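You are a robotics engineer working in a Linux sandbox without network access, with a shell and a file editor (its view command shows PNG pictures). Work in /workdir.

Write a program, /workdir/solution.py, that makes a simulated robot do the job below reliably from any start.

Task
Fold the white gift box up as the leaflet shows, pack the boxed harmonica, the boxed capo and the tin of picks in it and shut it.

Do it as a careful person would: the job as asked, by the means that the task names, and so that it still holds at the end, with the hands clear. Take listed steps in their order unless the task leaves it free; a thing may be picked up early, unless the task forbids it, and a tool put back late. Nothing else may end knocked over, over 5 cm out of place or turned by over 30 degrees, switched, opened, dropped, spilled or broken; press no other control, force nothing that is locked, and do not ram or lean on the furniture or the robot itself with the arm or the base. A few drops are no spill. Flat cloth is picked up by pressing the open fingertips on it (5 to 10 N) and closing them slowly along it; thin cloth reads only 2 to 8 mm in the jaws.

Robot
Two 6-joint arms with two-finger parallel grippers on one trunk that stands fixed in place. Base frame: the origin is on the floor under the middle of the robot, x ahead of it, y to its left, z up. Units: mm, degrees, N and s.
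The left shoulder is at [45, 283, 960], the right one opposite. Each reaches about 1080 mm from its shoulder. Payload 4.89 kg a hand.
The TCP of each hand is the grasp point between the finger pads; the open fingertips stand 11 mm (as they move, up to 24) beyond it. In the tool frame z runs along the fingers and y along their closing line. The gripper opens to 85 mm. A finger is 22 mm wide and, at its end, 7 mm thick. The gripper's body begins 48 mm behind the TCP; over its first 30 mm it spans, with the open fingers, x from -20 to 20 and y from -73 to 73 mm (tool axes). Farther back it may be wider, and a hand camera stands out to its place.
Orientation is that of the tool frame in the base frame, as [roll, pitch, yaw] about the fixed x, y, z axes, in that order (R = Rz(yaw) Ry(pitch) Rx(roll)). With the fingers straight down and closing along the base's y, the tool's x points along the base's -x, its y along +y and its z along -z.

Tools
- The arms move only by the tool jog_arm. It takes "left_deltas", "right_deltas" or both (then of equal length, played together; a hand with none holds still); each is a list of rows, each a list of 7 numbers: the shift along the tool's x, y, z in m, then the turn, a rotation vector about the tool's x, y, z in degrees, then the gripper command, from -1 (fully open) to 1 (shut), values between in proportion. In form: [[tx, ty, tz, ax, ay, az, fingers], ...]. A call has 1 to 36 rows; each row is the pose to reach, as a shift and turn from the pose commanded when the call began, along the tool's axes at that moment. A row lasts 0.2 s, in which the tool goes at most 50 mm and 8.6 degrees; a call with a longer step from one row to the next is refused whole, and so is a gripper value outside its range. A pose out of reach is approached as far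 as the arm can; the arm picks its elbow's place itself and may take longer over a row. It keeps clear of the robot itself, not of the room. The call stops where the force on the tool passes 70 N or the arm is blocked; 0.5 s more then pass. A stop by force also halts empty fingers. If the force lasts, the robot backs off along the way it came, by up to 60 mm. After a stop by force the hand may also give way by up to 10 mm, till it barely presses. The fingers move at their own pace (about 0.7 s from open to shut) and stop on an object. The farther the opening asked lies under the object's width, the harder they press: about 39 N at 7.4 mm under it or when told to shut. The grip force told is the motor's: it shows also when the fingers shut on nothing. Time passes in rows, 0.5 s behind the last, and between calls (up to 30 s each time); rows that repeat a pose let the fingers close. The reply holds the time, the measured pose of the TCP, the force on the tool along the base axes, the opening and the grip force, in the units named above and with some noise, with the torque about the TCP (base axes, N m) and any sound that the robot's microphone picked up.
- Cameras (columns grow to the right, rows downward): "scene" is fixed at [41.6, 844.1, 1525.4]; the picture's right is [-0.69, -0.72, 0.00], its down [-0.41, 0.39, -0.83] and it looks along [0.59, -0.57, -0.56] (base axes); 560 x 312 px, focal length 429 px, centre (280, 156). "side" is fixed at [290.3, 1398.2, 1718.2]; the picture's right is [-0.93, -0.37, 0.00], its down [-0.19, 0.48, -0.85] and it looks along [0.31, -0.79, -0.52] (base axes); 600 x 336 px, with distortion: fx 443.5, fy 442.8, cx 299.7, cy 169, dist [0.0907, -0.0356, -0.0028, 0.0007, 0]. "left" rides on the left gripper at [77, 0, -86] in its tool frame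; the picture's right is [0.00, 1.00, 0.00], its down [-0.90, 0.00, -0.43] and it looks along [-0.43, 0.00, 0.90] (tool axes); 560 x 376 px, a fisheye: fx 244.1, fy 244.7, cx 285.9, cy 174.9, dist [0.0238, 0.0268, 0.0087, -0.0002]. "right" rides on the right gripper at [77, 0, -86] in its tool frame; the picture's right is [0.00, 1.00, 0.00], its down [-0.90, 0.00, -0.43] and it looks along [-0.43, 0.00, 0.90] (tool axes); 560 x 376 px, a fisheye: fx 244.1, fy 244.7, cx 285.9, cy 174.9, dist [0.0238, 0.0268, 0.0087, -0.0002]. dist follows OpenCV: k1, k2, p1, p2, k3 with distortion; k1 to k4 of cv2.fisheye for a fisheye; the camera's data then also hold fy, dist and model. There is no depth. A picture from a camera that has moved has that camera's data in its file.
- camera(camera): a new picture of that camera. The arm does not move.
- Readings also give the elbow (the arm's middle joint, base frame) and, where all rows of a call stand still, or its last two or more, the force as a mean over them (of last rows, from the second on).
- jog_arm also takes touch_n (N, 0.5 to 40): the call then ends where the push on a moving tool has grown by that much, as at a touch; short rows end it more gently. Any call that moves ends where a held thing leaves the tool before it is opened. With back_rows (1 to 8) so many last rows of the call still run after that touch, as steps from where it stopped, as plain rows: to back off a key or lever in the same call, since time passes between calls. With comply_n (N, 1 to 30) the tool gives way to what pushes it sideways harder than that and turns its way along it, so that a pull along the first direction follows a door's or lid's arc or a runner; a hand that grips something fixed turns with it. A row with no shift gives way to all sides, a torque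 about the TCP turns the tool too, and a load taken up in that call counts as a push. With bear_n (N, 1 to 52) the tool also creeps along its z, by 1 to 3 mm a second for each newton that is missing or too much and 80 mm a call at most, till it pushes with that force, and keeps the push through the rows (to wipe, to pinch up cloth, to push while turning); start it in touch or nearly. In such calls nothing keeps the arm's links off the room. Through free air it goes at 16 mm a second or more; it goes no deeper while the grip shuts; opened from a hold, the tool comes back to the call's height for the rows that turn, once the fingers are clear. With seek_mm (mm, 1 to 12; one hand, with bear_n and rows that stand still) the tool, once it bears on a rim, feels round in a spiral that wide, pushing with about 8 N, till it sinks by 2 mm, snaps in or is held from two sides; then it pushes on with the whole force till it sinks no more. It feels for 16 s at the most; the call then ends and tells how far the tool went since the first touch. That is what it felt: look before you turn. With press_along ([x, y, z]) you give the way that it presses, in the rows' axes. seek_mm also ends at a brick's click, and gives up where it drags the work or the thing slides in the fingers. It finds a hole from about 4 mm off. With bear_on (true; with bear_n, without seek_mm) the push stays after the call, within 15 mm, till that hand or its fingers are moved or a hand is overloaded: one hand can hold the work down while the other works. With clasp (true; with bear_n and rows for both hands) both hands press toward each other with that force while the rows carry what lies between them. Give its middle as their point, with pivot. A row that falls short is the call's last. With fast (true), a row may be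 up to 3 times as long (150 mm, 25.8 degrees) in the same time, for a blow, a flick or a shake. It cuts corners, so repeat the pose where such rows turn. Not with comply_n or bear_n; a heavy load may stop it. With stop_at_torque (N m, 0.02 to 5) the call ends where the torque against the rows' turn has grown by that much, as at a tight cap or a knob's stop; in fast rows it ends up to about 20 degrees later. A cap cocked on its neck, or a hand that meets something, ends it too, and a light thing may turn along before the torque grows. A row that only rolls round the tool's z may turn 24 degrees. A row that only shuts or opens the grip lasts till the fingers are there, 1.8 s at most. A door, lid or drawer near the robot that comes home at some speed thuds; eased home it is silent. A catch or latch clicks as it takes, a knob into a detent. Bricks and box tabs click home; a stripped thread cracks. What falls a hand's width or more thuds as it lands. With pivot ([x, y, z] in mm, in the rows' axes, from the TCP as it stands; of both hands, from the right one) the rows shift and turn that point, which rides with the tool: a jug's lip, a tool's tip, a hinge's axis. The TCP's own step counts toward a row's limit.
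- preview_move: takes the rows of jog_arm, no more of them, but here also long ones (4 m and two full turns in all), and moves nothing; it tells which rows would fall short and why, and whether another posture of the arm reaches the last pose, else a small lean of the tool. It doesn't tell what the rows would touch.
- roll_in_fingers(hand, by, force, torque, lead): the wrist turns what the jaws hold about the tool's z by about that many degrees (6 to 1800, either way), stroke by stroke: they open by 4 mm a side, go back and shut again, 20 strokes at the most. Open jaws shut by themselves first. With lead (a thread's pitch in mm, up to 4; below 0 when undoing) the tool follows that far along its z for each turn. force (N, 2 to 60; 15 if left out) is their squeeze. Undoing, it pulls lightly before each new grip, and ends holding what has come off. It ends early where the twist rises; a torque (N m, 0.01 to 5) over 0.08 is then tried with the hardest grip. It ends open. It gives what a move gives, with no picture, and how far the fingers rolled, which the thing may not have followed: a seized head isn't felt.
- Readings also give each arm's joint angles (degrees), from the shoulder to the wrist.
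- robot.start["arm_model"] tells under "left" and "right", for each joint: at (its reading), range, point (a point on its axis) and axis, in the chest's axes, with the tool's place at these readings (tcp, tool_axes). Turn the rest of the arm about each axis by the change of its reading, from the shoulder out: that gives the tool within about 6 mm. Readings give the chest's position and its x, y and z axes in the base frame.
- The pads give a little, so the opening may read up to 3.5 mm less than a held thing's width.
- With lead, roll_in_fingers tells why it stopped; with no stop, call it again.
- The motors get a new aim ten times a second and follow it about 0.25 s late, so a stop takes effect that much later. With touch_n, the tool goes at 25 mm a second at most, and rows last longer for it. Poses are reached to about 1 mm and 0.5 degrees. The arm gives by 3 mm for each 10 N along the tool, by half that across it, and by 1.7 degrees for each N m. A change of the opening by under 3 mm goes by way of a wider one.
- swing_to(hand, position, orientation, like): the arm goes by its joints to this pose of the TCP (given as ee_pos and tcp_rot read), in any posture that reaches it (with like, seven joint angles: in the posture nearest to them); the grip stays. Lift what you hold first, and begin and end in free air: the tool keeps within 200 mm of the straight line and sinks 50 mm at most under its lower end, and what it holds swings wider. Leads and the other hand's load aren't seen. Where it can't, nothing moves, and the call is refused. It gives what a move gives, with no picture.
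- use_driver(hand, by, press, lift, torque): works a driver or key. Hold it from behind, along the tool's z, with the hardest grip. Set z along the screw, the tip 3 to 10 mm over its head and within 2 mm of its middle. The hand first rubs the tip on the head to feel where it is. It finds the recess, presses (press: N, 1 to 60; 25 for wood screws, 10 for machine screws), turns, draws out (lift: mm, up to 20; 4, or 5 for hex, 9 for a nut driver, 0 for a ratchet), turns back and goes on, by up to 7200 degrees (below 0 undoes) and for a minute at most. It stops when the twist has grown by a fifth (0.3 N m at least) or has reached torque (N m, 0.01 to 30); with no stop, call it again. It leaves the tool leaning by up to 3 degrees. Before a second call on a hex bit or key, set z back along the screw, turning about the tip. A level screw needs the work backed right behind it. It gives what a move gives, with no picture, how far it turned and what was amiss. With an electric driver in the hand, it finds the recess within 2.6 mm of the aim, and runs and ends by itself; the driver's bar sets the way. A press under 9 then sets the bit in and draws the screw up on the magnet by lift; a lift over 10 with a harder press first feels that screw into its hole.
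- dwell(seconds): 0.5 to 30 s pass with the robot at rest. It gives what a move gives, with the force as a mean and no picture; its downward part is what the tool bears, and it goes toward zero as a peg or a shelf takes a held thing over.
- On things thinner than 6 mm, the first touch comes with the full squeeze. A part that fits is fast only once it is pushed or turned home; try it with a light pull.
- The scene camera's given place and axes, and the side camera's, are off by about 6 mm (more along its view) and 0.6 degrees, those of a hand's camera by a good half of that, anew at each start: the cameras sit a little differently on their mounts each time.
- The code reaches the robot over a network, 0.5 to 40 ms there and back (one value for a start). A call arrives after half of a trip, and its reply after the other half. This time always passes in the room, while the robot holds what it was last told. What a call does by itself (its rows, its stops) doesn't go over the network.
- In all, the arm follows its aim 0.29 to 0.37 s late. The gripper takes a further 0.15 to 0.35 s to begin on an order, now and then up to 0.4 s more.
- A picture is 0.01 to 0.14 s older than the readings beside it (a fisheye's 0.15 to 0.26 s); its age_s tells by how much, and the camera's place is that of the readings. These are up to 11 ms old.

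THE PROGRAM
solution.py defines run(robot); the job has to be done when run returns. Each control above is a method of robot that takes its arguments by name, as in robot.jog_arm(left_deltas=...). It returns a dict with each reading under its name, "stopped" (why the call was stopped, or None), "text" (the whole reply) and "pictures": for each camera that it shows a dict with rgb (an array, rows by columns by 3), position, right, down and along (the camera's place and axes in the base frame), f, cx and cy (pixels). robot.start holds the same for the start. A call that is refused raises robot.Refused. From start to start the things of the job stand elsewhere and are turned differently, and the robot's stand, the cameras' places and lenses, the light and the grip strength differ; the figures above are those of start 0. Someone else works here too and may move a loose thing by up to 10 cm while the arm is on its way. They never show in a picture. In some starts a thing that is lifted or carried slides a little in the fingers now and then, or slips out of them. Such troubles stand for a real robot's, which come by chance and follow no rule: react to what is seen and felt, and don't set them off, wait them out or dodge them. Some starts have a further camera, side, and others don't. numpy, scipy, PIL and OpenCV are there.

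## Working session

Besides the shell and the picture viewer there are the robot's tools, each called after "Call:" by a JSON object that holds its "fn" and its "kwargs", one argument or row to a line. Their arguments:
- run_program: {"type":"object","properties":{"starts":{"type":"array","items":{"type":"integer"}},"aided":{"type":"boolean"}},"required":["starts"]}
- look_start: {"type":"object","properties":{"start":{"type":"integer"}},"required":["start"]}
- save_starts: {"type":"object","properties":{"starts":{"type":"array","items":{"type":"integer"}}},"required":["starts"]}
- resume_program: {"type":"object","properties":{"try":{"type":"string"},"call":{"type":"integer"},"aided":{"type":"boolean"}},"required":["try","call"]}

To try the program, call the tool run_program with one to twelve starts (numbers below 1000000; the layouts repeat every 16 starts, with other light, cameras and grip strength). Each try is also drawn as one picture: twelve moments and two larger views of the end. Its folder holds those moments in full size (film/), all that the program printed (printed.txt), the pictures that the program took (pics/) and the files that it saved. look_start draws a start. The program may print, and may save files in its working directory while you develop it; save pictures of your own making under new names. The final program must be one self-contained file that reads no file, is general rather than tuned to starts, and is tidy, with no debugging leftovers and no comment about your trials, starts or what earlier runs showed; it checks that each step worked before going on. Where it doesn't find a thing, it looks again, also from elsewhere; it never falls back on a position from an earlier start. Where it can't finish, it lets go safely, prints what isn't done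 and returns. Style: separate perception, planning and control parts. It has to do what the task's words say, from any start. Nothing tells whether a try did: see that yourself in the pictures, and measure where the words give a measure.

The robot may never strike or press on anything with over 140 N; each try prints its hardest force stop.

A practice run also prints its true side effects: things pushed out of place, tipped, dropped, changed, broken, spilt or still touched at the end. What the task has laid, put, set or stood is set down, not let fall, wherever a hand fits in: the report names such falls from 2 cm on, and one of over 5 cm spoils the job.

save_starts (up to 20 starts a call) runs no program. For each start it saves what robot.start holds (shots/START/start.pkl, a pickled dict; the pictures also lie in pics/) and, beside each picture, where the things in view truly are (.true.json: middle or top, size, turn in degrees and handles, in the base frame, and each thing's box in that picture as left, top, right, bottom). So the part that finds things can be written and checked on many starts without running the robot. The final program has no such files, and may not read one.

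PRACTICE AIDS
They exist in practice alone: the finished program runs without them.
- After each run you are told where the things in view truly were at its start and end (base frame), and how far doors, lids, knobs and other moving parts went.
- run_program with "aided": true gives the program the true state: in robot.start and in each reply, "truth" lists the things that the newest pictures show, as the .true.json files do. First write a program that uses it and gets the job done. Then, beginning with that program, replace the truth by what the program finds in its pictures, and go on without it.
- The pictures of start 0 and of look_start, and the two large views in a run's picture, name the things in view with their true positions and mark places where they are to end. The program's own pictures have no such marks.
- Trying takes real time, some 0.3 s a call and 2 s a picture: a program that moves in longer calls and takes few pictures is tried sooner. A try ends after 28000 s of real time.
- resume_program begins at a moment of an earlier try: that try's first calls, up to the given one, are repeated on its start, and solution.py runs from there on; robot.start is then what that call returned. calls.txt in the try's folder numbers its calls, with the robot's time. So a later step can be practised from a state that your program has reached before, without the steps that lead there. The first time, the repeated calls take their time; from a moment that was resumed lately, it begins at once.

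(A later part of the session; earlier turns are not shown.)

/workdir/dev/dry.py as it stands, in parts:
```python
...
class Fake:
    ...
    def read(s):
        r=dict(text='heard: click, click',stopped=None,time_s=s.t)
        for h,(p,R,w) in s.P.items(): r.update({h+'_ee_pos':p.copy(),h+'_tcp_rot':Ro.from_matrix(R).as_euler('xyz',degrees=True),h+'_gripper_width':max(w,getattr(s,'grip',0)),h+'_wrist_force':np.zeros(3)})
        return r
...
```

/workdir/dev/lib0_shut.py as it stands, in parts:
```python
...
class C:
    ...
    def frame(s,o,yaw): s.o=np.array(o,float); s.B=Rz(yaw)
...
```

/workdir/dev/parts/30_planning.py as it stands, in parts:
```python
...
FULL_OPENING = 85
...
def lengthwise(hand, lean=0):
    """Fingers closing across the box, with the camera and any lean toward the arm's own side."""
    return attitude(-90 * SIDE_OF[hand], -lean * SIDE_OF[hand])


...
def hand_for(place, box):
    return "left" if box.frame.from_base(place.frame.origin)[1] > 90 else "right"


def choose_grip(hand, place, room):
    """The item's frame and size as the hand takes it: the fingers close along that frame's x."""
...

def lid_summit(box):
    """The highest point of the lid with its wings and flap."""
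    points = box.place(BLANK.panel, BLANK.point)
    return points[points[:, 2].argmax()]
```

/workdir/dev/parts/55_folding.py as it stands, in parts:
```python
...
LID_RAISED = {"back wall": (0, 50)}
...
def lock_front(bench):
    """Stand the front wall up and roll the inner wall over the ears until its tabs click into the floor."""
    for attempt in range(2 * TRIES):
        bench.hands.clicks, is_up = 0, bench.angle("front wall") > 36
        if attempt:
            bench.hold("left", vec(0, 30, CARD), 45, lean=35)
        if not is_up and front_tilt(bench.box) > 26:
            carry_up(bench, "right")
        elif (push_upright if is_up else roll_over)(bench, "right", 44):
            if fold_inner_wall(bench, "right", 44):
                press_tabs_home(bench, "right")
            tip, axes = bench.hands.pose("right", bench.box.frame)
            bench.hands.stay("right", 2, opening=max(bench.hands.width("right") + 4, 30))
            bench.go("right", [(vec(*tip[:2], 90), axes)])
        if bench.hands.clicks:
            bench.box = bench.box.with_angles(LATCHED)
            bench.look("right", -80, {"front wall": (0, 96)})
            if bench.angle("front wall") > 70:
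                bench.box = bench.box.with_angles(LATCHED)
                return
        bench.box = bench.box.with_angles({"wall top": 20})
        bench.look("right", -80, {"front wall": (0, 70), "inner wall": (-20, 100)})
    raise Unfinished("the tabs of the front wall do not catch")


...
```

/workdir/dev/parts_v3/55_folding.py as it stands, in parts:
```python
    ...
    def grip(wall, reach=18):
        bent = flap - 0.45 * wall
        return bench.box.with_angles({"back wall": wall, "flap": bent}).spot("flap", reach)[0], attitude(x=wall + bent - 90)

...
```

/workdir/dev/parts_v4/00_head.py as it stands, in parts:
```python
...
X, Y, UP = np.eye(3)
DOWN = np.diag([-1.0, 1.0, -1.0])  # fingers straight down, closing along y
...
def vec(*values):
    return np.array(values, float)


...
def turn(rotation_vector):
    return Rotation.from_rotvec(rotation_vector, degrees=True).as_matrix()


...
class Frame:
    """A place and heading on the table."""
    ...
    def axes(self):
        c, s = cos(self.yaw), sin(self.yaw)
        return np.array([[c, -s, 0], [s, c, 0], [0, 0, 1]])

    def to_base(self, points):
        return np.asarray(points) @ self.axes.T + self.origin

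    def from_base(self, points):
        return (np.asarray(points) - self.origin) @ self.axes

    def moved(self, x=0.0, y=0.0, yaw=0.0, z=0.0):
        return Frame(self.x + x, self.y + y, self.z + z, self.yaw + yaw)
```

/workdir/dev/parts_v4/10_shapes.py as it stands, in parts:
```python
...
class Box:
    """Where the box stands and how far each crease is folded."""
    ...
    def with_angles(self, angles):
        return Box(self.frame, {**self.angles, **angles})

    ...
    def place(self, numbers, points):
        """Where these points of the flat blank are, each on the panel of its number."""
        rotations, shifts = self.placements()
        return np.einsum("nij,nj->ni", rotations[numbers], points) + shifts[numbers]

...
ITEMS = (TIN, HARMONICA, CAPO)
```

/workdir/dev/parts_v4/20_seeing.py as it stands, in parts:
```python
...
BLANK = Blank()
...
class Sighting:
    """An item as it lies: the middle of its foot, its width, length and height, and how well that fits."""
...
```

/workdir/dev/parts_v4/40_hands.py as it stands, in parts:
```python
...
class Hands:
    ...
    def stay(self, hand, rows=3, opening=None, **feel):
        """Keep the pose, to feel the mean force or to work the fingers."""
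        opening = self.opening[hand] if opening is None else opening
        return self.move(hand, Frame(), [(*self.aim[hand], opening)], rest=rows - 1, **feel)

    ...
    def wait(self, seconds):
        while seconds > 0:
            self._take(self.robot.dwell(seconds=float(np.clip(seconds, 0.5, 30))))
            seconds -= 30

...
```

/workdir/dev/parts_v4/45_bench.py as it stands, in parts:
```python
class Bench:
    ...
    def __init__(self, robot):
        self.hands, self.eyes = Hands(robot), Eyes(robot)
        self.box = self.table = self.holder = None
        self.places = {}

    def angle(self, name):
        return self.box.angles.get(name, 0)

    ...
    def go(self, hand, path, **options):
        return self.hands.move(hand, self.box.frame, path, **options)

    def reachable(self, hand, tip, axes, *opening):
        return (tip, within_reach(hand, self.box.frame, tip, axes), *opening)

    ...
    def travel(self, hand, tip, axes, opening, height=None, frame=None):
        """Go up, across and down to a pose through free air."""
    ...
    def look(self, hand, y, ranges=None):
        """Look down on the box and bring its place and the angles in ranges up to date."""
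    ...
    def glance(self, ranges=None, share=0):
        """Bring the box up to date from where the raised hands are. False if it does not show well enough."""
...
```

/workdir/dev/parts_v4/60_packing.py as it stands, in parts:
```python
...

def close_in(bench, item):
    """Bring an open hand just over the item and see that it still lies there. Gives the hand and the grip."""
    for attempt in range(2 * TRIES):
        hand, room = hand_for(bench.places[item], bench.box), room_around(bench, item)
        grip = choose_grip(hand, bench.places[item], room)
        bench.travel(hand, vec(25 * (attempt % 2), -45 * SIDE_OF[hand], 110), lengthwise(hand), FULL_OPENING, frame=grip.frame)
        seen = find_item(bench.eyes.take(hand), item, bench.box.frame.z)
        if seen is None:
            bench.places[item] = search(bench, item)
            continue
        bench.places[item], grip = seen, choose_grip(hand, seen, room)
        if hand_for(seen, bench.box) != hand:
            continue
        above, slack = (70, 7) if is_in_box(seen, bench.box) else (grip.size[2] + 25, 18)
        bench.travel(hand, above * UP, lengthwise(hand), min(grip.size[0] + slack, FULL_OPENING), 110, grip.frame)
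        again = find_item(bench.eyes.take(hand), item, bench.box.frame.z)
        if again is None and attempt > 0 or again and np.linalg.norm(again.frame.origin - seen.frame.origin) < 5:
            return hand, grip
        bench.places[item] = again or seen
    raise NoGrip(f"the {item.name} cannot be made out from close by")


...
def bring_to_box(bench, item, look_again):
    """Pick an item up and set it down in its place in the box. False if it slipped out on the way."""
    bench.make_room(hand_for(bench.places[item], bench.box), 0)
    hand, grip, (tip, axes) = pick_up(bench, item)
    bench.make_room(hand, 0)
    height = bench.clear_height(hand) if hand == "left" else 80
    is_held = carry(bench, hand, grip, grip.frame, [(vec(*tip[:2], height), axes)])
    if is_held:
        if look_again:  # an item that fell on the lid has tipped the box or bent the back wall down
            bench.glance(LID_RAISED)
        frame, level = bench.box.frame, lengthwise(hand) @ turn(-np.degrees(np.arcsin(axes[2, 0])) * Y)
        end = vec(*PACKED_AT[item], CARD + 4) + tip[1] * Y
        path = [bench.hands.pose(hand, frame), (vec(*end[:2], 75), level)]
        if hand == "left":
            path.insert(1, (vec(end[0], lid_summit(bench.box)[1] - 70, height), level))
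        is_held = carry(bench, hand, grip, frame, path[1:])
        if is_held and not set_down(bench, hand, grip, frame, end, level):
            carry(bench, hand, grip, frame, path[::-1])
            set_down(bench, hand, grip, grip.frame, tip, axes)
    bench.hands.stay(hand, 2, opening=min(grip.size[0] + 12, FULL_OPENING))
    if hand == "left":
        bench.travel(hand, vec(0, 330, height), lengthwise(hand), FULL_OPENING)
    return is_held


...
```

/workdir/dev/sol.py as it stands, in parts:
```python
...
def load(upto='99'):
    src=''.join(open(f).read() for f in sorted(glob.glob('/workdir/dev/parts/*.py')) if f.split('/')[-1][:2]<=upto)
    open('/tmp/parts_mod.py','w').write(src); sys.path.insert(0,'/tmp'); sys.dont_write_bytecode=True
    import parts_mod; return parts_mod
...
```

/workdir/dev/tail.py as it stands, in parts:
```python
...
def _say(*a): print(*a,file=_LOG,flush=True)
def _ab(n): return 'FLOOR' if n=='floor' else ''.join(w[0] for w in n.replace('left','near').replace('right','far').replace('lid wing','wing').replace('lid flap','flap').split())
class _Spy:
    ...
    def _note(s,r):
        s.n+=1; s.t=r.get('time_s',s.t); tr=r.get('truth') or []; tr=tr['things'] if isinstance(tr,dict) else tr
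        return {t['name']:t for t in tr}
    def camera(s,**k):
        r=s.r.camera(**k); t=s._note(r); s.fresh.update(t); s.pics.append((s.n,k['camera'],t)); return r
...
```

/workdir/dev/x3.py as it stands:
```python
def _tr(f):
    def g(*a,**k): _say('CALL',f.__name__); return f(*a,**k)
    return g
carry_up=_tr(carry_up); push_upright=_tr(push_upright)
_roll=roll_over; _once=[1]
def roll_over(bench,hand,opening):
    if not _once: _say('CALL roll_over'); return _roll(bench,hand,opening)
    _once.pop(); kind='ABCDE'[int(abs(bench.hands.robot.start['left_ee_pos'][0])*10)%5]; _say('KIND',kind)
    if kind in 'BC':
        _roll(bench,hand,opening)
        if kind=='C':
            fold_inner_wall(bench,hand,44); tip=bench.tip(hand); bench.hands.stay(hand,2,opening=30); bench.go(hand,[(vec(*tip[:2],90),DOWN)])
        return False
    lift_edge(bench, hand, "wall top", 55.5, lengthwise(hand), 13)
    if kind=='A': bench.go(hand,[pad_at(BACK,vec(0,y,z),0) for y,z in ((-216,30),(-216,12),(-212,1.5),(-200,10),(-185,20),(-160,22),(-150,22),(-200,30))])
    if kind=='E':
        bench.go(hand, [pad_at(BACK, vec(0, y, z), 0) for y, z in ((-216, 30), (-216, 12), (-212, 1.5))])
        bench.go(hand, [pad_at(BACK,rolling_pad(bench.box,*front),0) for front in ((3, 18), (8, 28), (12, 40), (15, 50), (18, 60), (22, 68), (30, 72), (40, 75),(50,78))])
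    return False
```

```bash
cd /workdir; for d in runs/084_*; do echo "$d $(cut -c1-90 $d/printed.txt)"; sed -n '/^== 4/,$p' $d/log.txt | grep -E "^(KIND|CALL|LOOK)|limit|click" | sed -E 's/^LOOK #[0-9]+ \([^)]*\)//; s/ (ns|fs|nfe|ffe|nbe|fbe|bw|l)=[-0-9]+\/[-0-9?]+//g; s/.*heard: //' | tr '\n' '|'; echo; done
```

```text
runs/084_start1 OK 0:25s 1:87s 2:256s 3:290s 4:412s
KIND A| err(0.3 -0.6 0.4) 347/0.88 fw=2/1 iw=15/32 wt=20/6|CALL carry_up| err(0.2 -1.8 0.3) 213/0.70 fw=57/49 iw=31/32 wt=20/6|CALL push_upright|click, click| err(0.4 -2.2 -0.1) 259/0.70 fw=91/90 iw=100/100 wt=78/79|
runs/084_start10 OK 0:25s 1:65s 2:233s 3:266s 4:368s
KIND D| err(-0.2 0.3 0.1) 331/0.85 fw=8/-0 iw=-23/12 wt=20/5|CALL roll_over|click, click| err(-0.3 -0.3 -0.2) 247/0.72 fw=89/90 iw=100/100 wt=78/80|
runs/084_start1003 OK 0:25s 1:84s 2:252s 3:287s 4:379s
KIND B| err(1.1 -0.4 0.3) 332/0.86 fw=42/43 iw=27/34 wt=18/8|CALL push_upright|click, click| err(1.4 -2.6 0.1) 235/0.66 fw=92/90 iw=100/99 wt=78/80|
runs/084_start1004 OK 0:26s 1:104s 2:273s 3:306s 4:414s
KIND A| err(1.1 0.2 -0.5) 316/0.87 fw=3/-0 iw=15/37 wt=22/4|CALL carry_up| err(0.9 -0.3 0.2) 262/0.81 fw=60/47 iw=13/38 wt=19/7|CALL push_upright|click, click| err(0.5 -0.5 -0.0) 237/0.74 fw=90/90 iw=100/100 wt=79/79|
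runs/084_start1017 OK 0:29s 1:82s 2:251s 3:285s 4:455s
KIND E| err(1.0 -0.9 0.1) 301/0.78 fw=36/16 iw=-20/31 wt=20/6|CALL push_upright| err(0.2 -0.5 -0.1) 289/0.86 fw=54/48 iw=26/31 wt=19/8|CALL push_upright|click, click| err(-0.2 -0.7 -0.5) 270/0.77 fw=90/90 iw=100/100 wt=78/79|
runs/084_start1038 OK 0:28s 1:77s 2:248s 3:282s 4:398s
KIND C| err(1.2 -2.4 0.3) 227/0.91 fw=55/52 iw=76/73 wt=21/29|CALL push_upright|click, click| err(0.9 -1.5 -0.1) 233/0.66 fw=92/90 iw=100/100 wt=78/79|
runs/084_start1048 OK 0:27s 1:89s 2:257s 3:290s 4:403s
KIND A| err(-0.0 -0.9 -0.4) 352/0.88 fw=1/1 iw=17/32 wt=21/7|CALL carry_up| err(0.4 -0.7 0.4) 295/0.86 fw=55/48 iw=23/32 wt=19/7|CALL push_upright|click, click| err(0.1 -0.1 0.1) 261/0.75 fw=90/90 iw=100/100 wt=78/79|
runs/084_start1056 OK 0:28s 1:93s 2:262s 3:295s 4:402s
KIND C| err(0.6 -1.9 -0.1) 201/0.83 fw=54/52 iw=72/73 wt=20/25|CALL push_upright|click, click| err(-0.4 -2.3 -0.4) 224/0.64 fw=92/90 iw=100/100 wt=78/79|
runs/084_start1057 OK 0:27s 1:98s 2:267s 3:300s 4:408s
KIND D| err(0.4 -1.0 -0.0) 325/0.86 fw=5/0 iw=-19/10 wt=20/4|CALL roll_over|click, click| err(0.4 -0.3 -0.2) 273/0.83 fw=89/90 iw=100/100 wt=78/79|
runs/084_start1063 OK 0:27s 1:66s 2:236s 3:270s 4:405s
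KIND B| err(0.3 -0.8 0.1) 321/0.86 iw=12/32 wt=19/-1|CALL carry_up| err(0.9 -1.4 0.0) 294/0.80 fw=46/48 iw=17/33 wt=21/1|CALL push_upright|click, click| err(0.8 0.0 -0.3) 252/0.77 fw=90/90 iw=100/100 wt=78/79|
runs/084_start14 OK 0:27s 1:64s 2:232s 3:265s 4:387s
KIND E| err(0.4 -0.2 -0.4) 329/0.84 fw=24/18 iw=4/20 wt=21/14|CALL carry_up| err(0.8 -0.2 -0.5) 291/0.86 fw=48/48 iw=39/21 wt=21/15|CALL push_upright|click, click| err(1.0 0.1 0.3) 275/0.79 fw=90/90 iw=100/100 wt=78/80|
runs/084_start5 OK 0:25s 1:86s 2:255s 3:288s 4:428s
KIND D| err(-0.2 -0.2 -0.3) 318/0.87 fw=2/0 iw=-8/12 wt=19/3|CALL roll_over|click, click| err(0.7 0.2 0.5) 253/0.79 fw=89/90 iw=100/100 wt=78/80|
```

```bash
cd /workdir; python3 - <<'E'
p='dev/parts/55_folding.py'; s=open(p).read()
s=s.replace('bench.angle("front wall") > 36','bench.angle("front wall") > 40'); open(p,'w').write(s)

p='dev/parts/30_planning.py'; s=open(p).read()
s=s.replace('''def lid_summit(box):''','''def shift_to_clear(box, grip):
    """How far the box has to go toward its front for the raised lid to be clear of the left hand at this grip."""
    points = box.place(BLANK.panel, BLANK.point)
    lid = points[(points[:, 1] > 100) & (points[:, 2] > 40)]
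    for shift in range(0, 131, 10):
        local = grip.frame.from_base(box.frame.to_base(lid - shift * Y))
        if not (np.abs(local[:, :2] - (0, 22)) < (78, 84)).all(axis=1).any():
            return shift
    return 130 if abs(box.frame.from_base(grip.frame.origin)[0]) < 100 else 0


def lid_summit(box):''')
open(p,'w').write(s)

p='dev/parts/60_packing.py'; s=open(p).read()
s=s.replace('''def close_in(bench, item):''','''def slide_box(bench, shift):
    """Take the box lightly by its front wall and slide it along the table's edge."""
    wall = vec(0, -83, 32)
    bench.travel("right", wall, DOWN, 34)
    bench.go("right", [bench.reachable("right", wall, DOWN, 8)], rest=2)
    bench.go("right", [bench.reachable("right", wall + shift * Y, DOWN)], speed=60, rest=1)
    bench.hands.stay("right", 2, opening=34)
    bench.box = Box(bench.box.frame.moved(*shift * bench.box.frame.axes[:2, 1]), bench.box.angles)
    bench.drawn_back -= shift
    bench.look("right", -60)


def uncover(bench, grip):
    """Draw the box back from an item that lies under the lid or close by it. A lid that an item weighs down can stay."""
    if shift_to_clear(bench.box, grip) and bench.drawn_back < 130:
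        bench.travel("left", vec(0, 330, 200), lengthwise("left"), FULL_OPENING)
        if bench.glance(LID_RAISED) and bench.angle("back wall") > 15:
            slide_box(bench, -min(shift_to_clear(bench.box, grip) + 10, 130 - bench.drawn_back))


def close_in(bench, item):''')
s=s.replace('''        grip = choose_grip(hand, bench.places[item], room)
        bench.travel(hand, vec(25''','''        grip = choose_grip(hand, bench.places[item], room)
        if hand == "left":
            uncover(bench, grip)
        bench.travel(hand, vec(25''')
s=s.replace('''            bench.glance(LID_RAISED)
        frame, level''','''            bench.glance(LID_RAISED)
        if bench.drawn_back:
            slide_box(bench, bench.drawn_back)
        frame, level''')
open(p,'w').write(s)
p='dev/parts/45_bench.py'; s=open(p).read()
s=s.replace('''        self.places = {}
''','''        self.places = {}
        self.drawn_back = 0  # how far the box has been slid from its work place
'''); open(p,'w').write(s)
E
cat > dev/x2.py <<'E'
# drops: item width -> list of (x, y, yaw of the hand)
_carry=carry; _DROPS={44:[(15,318,0)],31:[(0,335,80)]}
def _where(bench,tag):
    S=bench.hands.robot; T={}
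    for c in ('scene','left'): T.update(S._note(S.camera(camera=c)))
    _say(tag,[(n[-9:],bench.box.frame.from_base(t['centre']).round(),t['yaw'],t['tilt']) for n,t in T.items() if any(i.name in n for i in ITEMS[:2]) or n=='white gift box'],[(_ab(n[15:]),t['now']) for n,t in T.items() if n[15:] in('back wall','lid','lid flap')])
def carry(bench,hand,grip,frame,path):
    d=_DROPS.get(int(grip.size[0]))
    if not d or hand!='left' or len(path)!=2: return _carry(bench,hand,grip,frame,path)
    x,y,yaw=d.pop(0); z=path[0][0][2]
    _carry(bench,hand,grip,frame,[(vec(x,y,z),turn(yaw*UP)@path[0][1])])
    H=bench.hands; H.stay(hand,2,opening=grip.size[0]+14); H.wait(1); _where(bench,'DROP')
    return False
_slide=slide_box
def slide_box(bench,shift): _say('SLIDE',shift); _slide(bench,shift)
E
X=x2.py dev/b 080_start63 8 9
python3 - <<'E'
# would the normal picks of earlier runs have set off the slide?
import sys; sys.path.insert(0,'/workdir/dev')
from sol import *
S=load()
for d in sorted(glob.glob('/workdir/runs/0[78][07]_*/state8.pkl')):
    n,s=pickle.load(open(d,'rb')); box=S.Box(S.Frame(*s['frame']),s['angles'])
    if box.angles.get('back wall',0)>30: box=box.with_angles({'back wall':24})
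    o=[]
    for name,(f,size) in s['places'].items():
        p=S.Sighting(S.Frame(*f),size)
        if S.hand_for(p,box)=='left':
            g=S.choose_grip('left',p,lambda q:np.full(len(q),50.)); o.append((name[:3],box.frame.from_base(p.frame.origin)[:2].round().astype(int).tolist(),round(g.frame.yaw),S.shift_to_clear(box,g)))
    print(d.split('/')[-2],o)
E
```

```text
resume /workdir/runs/080_start63 step 8 call 228
070_start1003 [('tin', [-62, 458], -8, 0), ('har', [133, 468], 73, 0)]
070_start1004 [('tin', [218, 324], 76, 0), ('har', [-53, 463], 2, 0)]
070_start1008 [('tin', [144, 457], -30, 0), ('har', [-9, 462], 126, 0)]
070_start1011 [('tin', [-21, 429], 14, 0), ('har', [107, 396], 90, 0)]
070_start1017 [('tin', [170, 410], 88, 0), ('har', [91, 414], -7, 0)]
070_start1043 [('tin', [-25, 429], 104, 0), ('har', [112, 394], 89, 0)]
070_start1048 [('tin', [-61, 504], -38, 0), ('har', [77, 507], 84, 0)]
070_start1056 [('tin', [134, 461], -31, 0), ('har', [-20, 462], 127, 0)]
070_start1057 [('tin', [84, 529], 18, 0), ('har', [-38, 459], -12, 0)]
070_start1090 [('tin', [200, 464], -32, 0), ('har', [18, 500], 14, 0)]
070_start1091 [('tin', [-22, 427], 13, 0), ('har', [115, 393], 90, 0)]
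077_start1003 [('tin', [-61, 456], 82, 0), ('har', [134, 464], 73, 0)]
077_start1008 [('tin', [136, 457], 60, 0), ('har', [-17, 459], 126, 0)]
077_start1011 [('tin', [-13, 428], 13, 0), ('har', [113, 396], 90, 0)]
077_start1017 [('tin', [160, 412], -1, 0), ('har', [82, 414], -7, 0)]
077_start1038 [('tin', [131, 465], -9, 0), ('har', [264, 455], 100, 0)]
077_start1043 [('tin', [4, 432], 13, 0), ('har', [111, 369], 90, 0)]
077_start1048 [('tin', [-56, 506], -38, 0), ('har', [80, 508], 84, 0)]
077_start1056 [('tin', [144, 462], 58, 0), ('har', [-10, 467], 126, 0)]
077_start1063 [('tin', [-75, 467], 120, 0), ('har', [57, 527], 17, 0)]
077_start1069 [('tin', [180, 375], 95, 0), ('har', [47, 537], 9, 0)]
077_start1090 [('tin', [201, 466], 59, 0), ('har', [20, 502], 14, 0)]
077_start1091 [('tin', [-23, 429], 13, 0), ('har', [116, 396], 90, 0)]
080_start63 [('tin', [-59, 429], 89, 0), ('har', [-14, 551], 0, 0)]
080_start72 [('tin', [-54, 508], -36, 0), ('har', [82, 508], 84, 0)]
```

```bash
cd /workdir && ls dev && cat dev/x2.py && wc -l dev/parts/*.py solution.py && cat dev/b
```

```text
b
cam.py
dry.py
e1.py
fail63.png
fail66.png
fail66b.png
final_v1.py
final_v2.py
final_v3.py
final_v4.py
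k
kin.py
l
leaflet_views.png
lib0.py
lib0_shut.py
m.py
mk
mm.py
mock.py
old
p
packed_074.png
parts
parts_v3
parts_v4
retries_074.png
retry72.png
s1_sides.py
s2_ears.py
s3_roll.py
sol.py
sum.py
t39.py
tail.py
texp.py
tfit.py
tfront.py
tgain.py
titem.py
titem2.py
tscan.py
tsurvey.py
ttuck.py
unused.py
x1.py
x2.py
x3.py
# drops: item width -> list of (x, y, yaw of the hand)
_carry=carry; _DROPS={44:[(15,318,0)],31:[(0,335,80)]}
def _where(bench,tag):
    S=bench.hands.robot; T={}
    for c in ('scene','left'): T.update(S._note(S.camera(camera=c)))
    _say(tag,[(n[-9:],bench.box.frame.from_base(t['centre']).round(),t['yaw'],t['tilt']) for n,t in T.items() if any(i.name in n for i in ITEMS[:2]) or n=='white gift box'],[(_ab(n[15:]),t['now']) for n,t in T.items() if n[15:] in('back wall','lid','lid flap')])
def carry(bench,hand,grip,frame,path):
    d=_DROPS.get(int(grip.size[0]))
    if not d or hand!='left' or len(path)!=2: return _carry(bench,hand,grip,frame,path)
    x,y,yaw=d.pop(0); z=path[0][0][2]
    _carry(bench,hand,grip,frame,[(vec(x,y,z),turn(yaw*UP)@path[0][1])])
    H=bench.hands; H.stay(hand,2,opening=grip.size[0]+14); H.wait(1); _where(bench,'DROP')
    return False
_slide=slide_box
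def slide_box(bench,shift): _say('SLIDE',shift); _slide(bench,shift)
    83 dev/parts/00_head.py
   125 dev/parts/10_shapes.py
   434 dev/parts/20_seeing.py
    17 dev/parts/25_eyes.py
   245 dev/parts/30_planning.py
   133 dev/parts/40_hands.py
   104 dev/parts/45_bench.py
   118 dev/parts/50_setting.py
   242 dev/parts/55_folding.py
   175 dev/parts/60_packing.py
   118 dev/parts/70_shutting.py
  1902 solution.py
  3696 total
#!/usr/bin/env python3
# b [to] | b final | b RUNDIR[,RUNDIR] from to
import sys,glob,pickle,base64,zlib,os
a=sys.argv[1:]; src=''.join(open(f).read() for f in sorted(glob.glob('/workdir/dev/parts/*.py')))
if a!=['final']:
    state,fr,to='',0,int(a[-1]) if a else 99
    if len(a)==3:
        frs=list(map(int,a[1].split(','))); fr=frs[0]; sts=[]
        for d in sorted(sum((glob.glob('/workdir/runs/'+x+('' if '_' in x else '*')) for x in a[0].split(',')),[])):
            for k in frs:
              if os.path.exists(f'{d}/state{k}.pkl'): sts.append(pickle.load(open(f'{d}/state{k}.pkl','rb'))); sts[-1][1]['step']=k; print('resume',d,'step',k,'call',sts[-1][0])
        state=base64.b64encode(zlib.compress(pickle.dumps(sts))).decode()
    src+=f'\n_FROM,_TO,_STATE={fr},{to},{state!r}\n'+open('/workdir/dev/tail.py').read()
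    if os.environ.get('X'): src+='\n'+open('/workdir/dev/'+os.environ['X']).read()
open('/workdir/solution.py','w').write(src); compile(src,'solution.py','exec')
```

```bash
cd /workdir && cat dev/parts/60_packing.py
```

```text
# ---------------------------------------------------------------------------- the job: packing


class NoGrip(Unfinished):
    """The fingers do not get hold of an item."""


def search(bench, item):
    """Look for an item in the box and over the table on either side of it."""
    middle = bench.box.frame
    spots = [(0, 420), (0, -420), (0, -20), (-70, 360), (-70, -360), (80, 330), (80, -330), (0, 520), (0, -520)]
    side = np.sign(bench.places[item].frame.y) if item in bench.places else 1
    for x, y in sorted(spots, key=lambda spot: side * spot[1] < -20):
        hand = "left" if y > 0 else "right"
        tip = vec(min(middle.x, 780) + x, y, middle.z + max(bench.clear_height("left"), 200))
        bench.travel(hand, tip, DOWN, FULL_OPENING, frame=Frame())
        if sighting := find_item(bench.eyes.take(hand), item, middle.z):
            return sighting
    raise Unfinished(f"the {item.name} is not to be seen")


def room_around(bench, item):
    return bench.table.room_without([bench.places[item]], [place for other, place in bench.places.items() if other != item])


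def slide_box(bench, shift):
    """Take the box lightly by its front wall and slide it along the table's edge."""
    wall = vec(0, -83, 32)
    bench.travel("right", wall, DOWN, 34)
    bench.go("right", [bench.reachable("right", wall, DOWN, 8)], rest=2)
    bench.go("right", [bench.reachable("right", wall + shift * Y, DOWN)], speed=60, rest=1)
    bench.hands.stay("right", 2, opening=34)
    bench.box = Box(bench.box.frame.moved(*shift * bench.box.frame.axes[:2, 1]), bench.box.angles)
    bench.drawn_back -= shift
    bench.look("right", -60)


def uncover(bench, grip):
    """Draw the box back from an item that lies under the lid or close by it. A lid that an item weighs down can stay."""
    if shift_to_clear(bench.box, grip) and bench.drawn_back < 130:
        bench.travel("left", vec(0, 330, 200), lengthwise("left"), FULL_OPENING)
        if bench.glance(LID_RAISED) and bench.angle("back wall") > 15:
            slide_box(bench, -min(shift_to_clear(bench.box, grip) + 10, 130 - bench.drawn_back))


def close_in(bench, item):
    """Bring an open hand just over the item and see that it still lies there. Gives the hand and the grip."""
    for attempt in range(2 * TRIES):
        hand, room = hand_for(bench.places[item], bench.box), room_around(bench, item)
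        grip = choose_grip(hand, bench.places[item], room)
        if hand == "left":
            uncover(bench, grip)
        bench.travel(hand, vec(25 * (attempt % 2), -45 * SIDE_OF[hand], 110), lengthwise(hand), FULL_OPENING, frame=grip.frame)
        seen = find_item(bench.eyes.take(hand), item, bench.box.frame.z)
        if seen is None:
            bench.places[item] = search(bench, item)
            continue
        bench.places[item], grip = seen, choose_grip(hand, seen, room)
        if hand_for(seen, bench.box) != hand:
            continue
        above, slack = (70, 7) if is_in_box(seen, bench.box) else (grip.size[2] + 25, 18)
        bench.travel(hand, above * UP, lengthwise(hand), min(grip.size[0] + slack, FULL_OPENING), 110, grip.frame)
        again = find_item(bench.eyes.take(hand), item, bench.box.frame.z)
        if again is None and attempt > 0 or again and np.linalg.norm(again.frame.origin - seen.frame.origin) < 5:
            return hand, grip
        bench.places[item] = again or seen
    raise NoGrip(f"the {item.name} cannot be made out from close by")


def pick_up(bench, item):
    """Gives the hand that has the item, the grip, and the hand's pose in the grip's frame."""
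    for attempt in range(TRIES):
        hand, grip = close_in(bench, item)
        axes = within_reach(hand, grip.frame, 5 * UP, lengthwise(hand))
        lowest = abs(axes[2, 1]) * (grip.size[0] / 2 + 15) + abs(axes[2, 0]) * FINGER
        tip = vec(0, (0, 0, 0.35, -0.35)[attempt] * grip.size[1], 4 + lowest + CARD * is_in_box(grip, bench.box))
        bench.hands.move(hand, grip.frame, [(vec(*tip[:2], bench.hands.tip(hand, grip.frame)[2]), axes), (tip, axes)], touch_n=8)
        if bench.hands.tip(hand, grip.frame)[2] < tip[2] + 4:
            bench.hands.stay(hand, 2, opening=0)
            if -5 < bench.hands.width(hand) - grip.size[0] < 2:
                bench.table.forget(bench.places[item])
                return hand, grip, (tip, axes)
            bench.hands.stay(hand, 2, opening=min(grip.size[0] + 24, FULL_OPENING))
    raise NoGrip(f"the {item.name} cannot be picked up")


def carry(bench, hand, grip, frame, path):
    """True if the item is still in the fingers at the end of the path."""
    path = [(tip, within_reach(hand, frame, tip, axes)) for tip, axes in path]
    return bench.hands.move(hand, frame, path, speed=150, rest=1, carrying=True) and bench.hands.width(hand) > grip.size[0] - 8


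def set_down(bench, hand, grip, frame, tip, axes):
    """Lower the item till it touches and let go of it, unless it has landed on something."""
    axes = within_reach(hand, frame, tip, axes)
    for force in (4, 8, 12):
        bench.hands.move(hand, frame, [(tip - 3 * UP, axes)], touch_n=force)
        above = bench.hands.tip(hand, frame)[2] - tip[2]
        if above < 4:
            break
    if above < 14:
        bench.hands.stay(hand, 2, opening=min(grip.size[0] + 12, FULL_OPENING))
    return above < 14


def move_aside(bench, item, goal):
    """Move an item to a bare spot where neither the blank nor the fingers will meet it."""
    for _ in range(TRIES):
        hand, grip, (tip, axes) = pick_up(bench, item)
        aside = choose_aside(hand, grip, room_around(bench, item), bench.box.frame, goal) or grip
        shift = grip.frame.from_base(aside.frame.origin)
        lift = 14 * UP if np.linalg.norm(shift) < 70 else 30 * UP
        if carry(bench, hand, grip, grip.frame, [(tip + lift, axes), (tip + lift + shift, axes)]):
            set_down(bench, hand, grip, aside.frame, tip, axes)
        bench.hands.stay(hand, 2, opening=min(grip.size[0] + 12, FULL_OPENING))
        bench.travel(hand, vec(0, -45 * SIDE_OF[hand], 110), lengthwise(hand), FULL_OPENING, frame=aside.frame)
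        bench.places[item] = find_item(bench.eyes.take(hand), item, goal.z) or search(bench, item)
        if item not in items_in_the_way(bench.places, bench.box.frame, goal):
            return
    raise Unfinished(f"the {item.name} cannot be moved out of the way")


def bring_to_box(bench, item, look_again):
    """Pick an item up and set it down in its place in the box. False if it slipped out on the way."""
    bench.make_room(hand_for(bench.places[item], bench.box), 0)
    hand, grip, (tip, axes) = pick_up(bench, item)
    bench.make_room(hand, 0)
    height = bench.clear_height(hand) if hand == "left" else 80
    is_held = carry(bench, hand, grip, grip.frame, [(vec(*tip[:2], height), axes)])
    if is_held:
        if look_again:  # an item that fell on the lid has tipped the box or bent the back wall down
            bench.glance(LID_RAISED)
        if bench.drawn_back:
            slide_box(bench, bench.drawn_back)
        frame, level = bench.box.frame, lengthwise(hand) @ turn(-np.degrees(np.arcsin(axes[2, 0])) * Y)
        end = vec(*PACKED_AT[item], CARD + 4) + tip[1] * Y
        path = [bench.hands.pose(hand, frame), (vec(*end[:2], 75), level)]
        if hand == "left":
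            path.insert(1, (vec(end[0], lid_summit(bench.box)[1] - 70, height), level))
        is_held = carry(bench, hand, grip, frame, path[1:])
        if is_held and not set_down(bench, hand, grip, frame, end, level):
            carry(bench, hand, grip, frame, path[::-1])
            set_down(bench, hand, grip, grip.frame, tip, axes)
    bench.hands.stay(hand, 2, opening=min(grip.size[0] + 12, FULL_OPENING))
    if hand == "left":
        bench.travel(hand, vec(0, 330, height), lengthwise(hand), FULL_OPENING)
    return is_held


def pack(bench, item):
    """Bring an item into the box and see that it lies there. One that has fallen in is set down anew if it can be."""
    for attempt in range(TRIES):
        try:
            is_set_down = bring_to_box(bench, item, look_again=attempt > 0)
        except NoGrip:
            if lies_well(bench.places[item], bench.box):
                return
            raise
        if is_set_down:
            bench.look("right", -60)
            bench.places[item] = find_item(bench.eyes.take("right"), item, bench.box.frame.z + CARD) or search(bench, item)
            if lies_well(bench.places[item], bench.box):
                return
        else:
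            bench.places[item] = search(bench, item)
    raise Unfinished(f"the {item.name} does not get into the box")


def pack_items(bench):
    bench.let_go()
    bench.look("right", -60)
    for item in ITEMS:
        pack(bench, item)
```

Call:
{"fn": "resume_program", "kwargs": {
  "try": "080_start63",
  "call": 228,
  "aided": true
}}

```text
start 63: the program ran to its end; ended at 801 s after 120 calls; force stops 0; side effects: none; picture: runs/085_start63/film.png
truly, at the start (base frame, mm): white gift box middle [744.0, -63.0, 741.0], turned -24.0 degrees; boxed harmonica middle [667.0, 449.0, 750.0], turned 3.0 degrees; white gift box inside top [745.0, -61.0, 743.0], turned -24.0 degrees; boxed capo middle [636.0, -407.0, 749.0], turned 30.0 degrees; tin of picks middle [624.0, 325.0, 748.0], turned -91.0 degrees; white gift box inner wall middle [674.0, -220.0, 741.0], turned to -0.0 degrees (shut 90.0, open 0.0); white gift box wall top middle [686.0, -194.0, 741.0], turned to -0.0 degrees (shut 90.0, open 0.0); white gift box front wall middle [698.0, -166.0, 741.0], turned to -0.0 degrees (shut 90.0, open 0.0); white gift box left front ear middle [600.0, -121.0, 741.0], turned to -0.0 degrees (shut 90.0, open 0.0); white gift box right front ear middle [797.0, -210.0, 741.0], turned to -0.0 degrees (shut 90.0, open 0.0); white gift box left side middle [646.0, -19.0, 741.0], turned to -0.0 degrees (shut 90.0, open 0.0); white gift box left lid wing middle [747.0, 182.0, 741.0], turned to 0.0 degrees (shut 90.0, open 0.0); white gift box right side middle [843.0, -107.0, 741.0], turned to -0.0 degrees (shut 90.0, open 0.0); white gift box left back ear middle [692.0, 84.0, 741.0], turned to 0.0 degrees (shut 90.0, open 0.0); white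 gift box lid middle [835.0, 139.0, 741.0], turned to 0.0 degrees (shut 90.0, open 0.0)
truly, at the end (base frame, mm): white gift box middle [675.0, -55.0, 764.0], turned -1.0 degrees; boxed harmonica middle [682.0, 211.0, 753.0], turned 74.0 degrees; white gift box inside top [675.0, -53.0, 765.0], turned -1.0 degrees; boxed capo middle [636.0, -407.0, 749.0], turned 30.0 degrees; tin of picks middle [695.0, -8.0, 762.0], turned 178.0 degrees; white gift box wall top middle [674.0, -122.0, 838.0], turned to 72.6 degrees (shut 90.0, open 0.0); white gift box front wall middle [674.0, -132.0, 813.0], turned to 89.8 degrees (shut 90.0, open 0.0); white gift box inner wall middle [674.0, -125.0, 813.0], turned to 106.2 degrees (shut 90.0, open 0.0); white gift box right front ear middle [727.0, -130.0, 812.0], turned to 89.6 degrees (shut 90.0, open 0.0); white gift box lid flap middle [682.0, 253.0, 762.0], turned to 66.8 degrees (shut 90.0, open 0.0); white gift box right lid wing middle [755.0, 165.0, 762.0], turned to 94.8 degrees (shut 90.0, open 0.0); white gift box left lid wing middle [605.0, 168.0, 762.0], turned to 94.7 degrees (shut 90.0, open 0.0); white gift box lid middle [680.0, 163.0, 741.0], turned to -0.0 degrees (shut 90.0, open 0.0); white gift box right side middle [758.0, -50.0, 790.0], turned to 88.6 degrees (shut 90.0, open 0.0); white gift box left side middle [593.0, -47.0, 790.0], turned to 88.6 degrees (shut 90.0, open 0.0); white gift box right back ear middle [730.0, 33.0, 768.0], turned to 86.4 degrees (shut 90.0, open 0.0)
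truly, parts that move: white gift box inner wall turns from 90 (shut) to 0 (open) degrees: -0 at the start, -0 to 127 on the way, 106.2 at the end; white gift box wall top turns from 90 (shut) to 0 (open) degrees: -0 at the start, -0 to 80.5 on the way, 72.6 at the end; white gift box front wall turns from 90 (shut) to 0 (open) degrees: -0 at the start, -0.1 to 91.6 on the way, 89.8 at the end; white gift box left front ear turns from 90 (shut) to 0 (open) degrees: -0 at the start, -0 to 105.9 on the way, 89.6 at the end; white gift box right front ear turns from 90 (shut) to 0 (open) degrees: -0 at the start, -0 to 101.5 on the way, 89.6 at the end; white gift box left side turns from 90 (shut) to 0 (open) degrees: -0 at the start, -0 to 90.1 on the way, 88.6 at the end; white gift box left lid wing turns from 90 (shut) to 0 (open) degrees: 0 at the start, 0 to 166.3 on the way, 94.7 at the end; white gift box right side turns from 90 (shut) to 0 (open) degrees: -0 at the start, -0 to 90.1 on the way, 88.6 at the end
FAILED after | Unfinished('the box cannot be made out')
```

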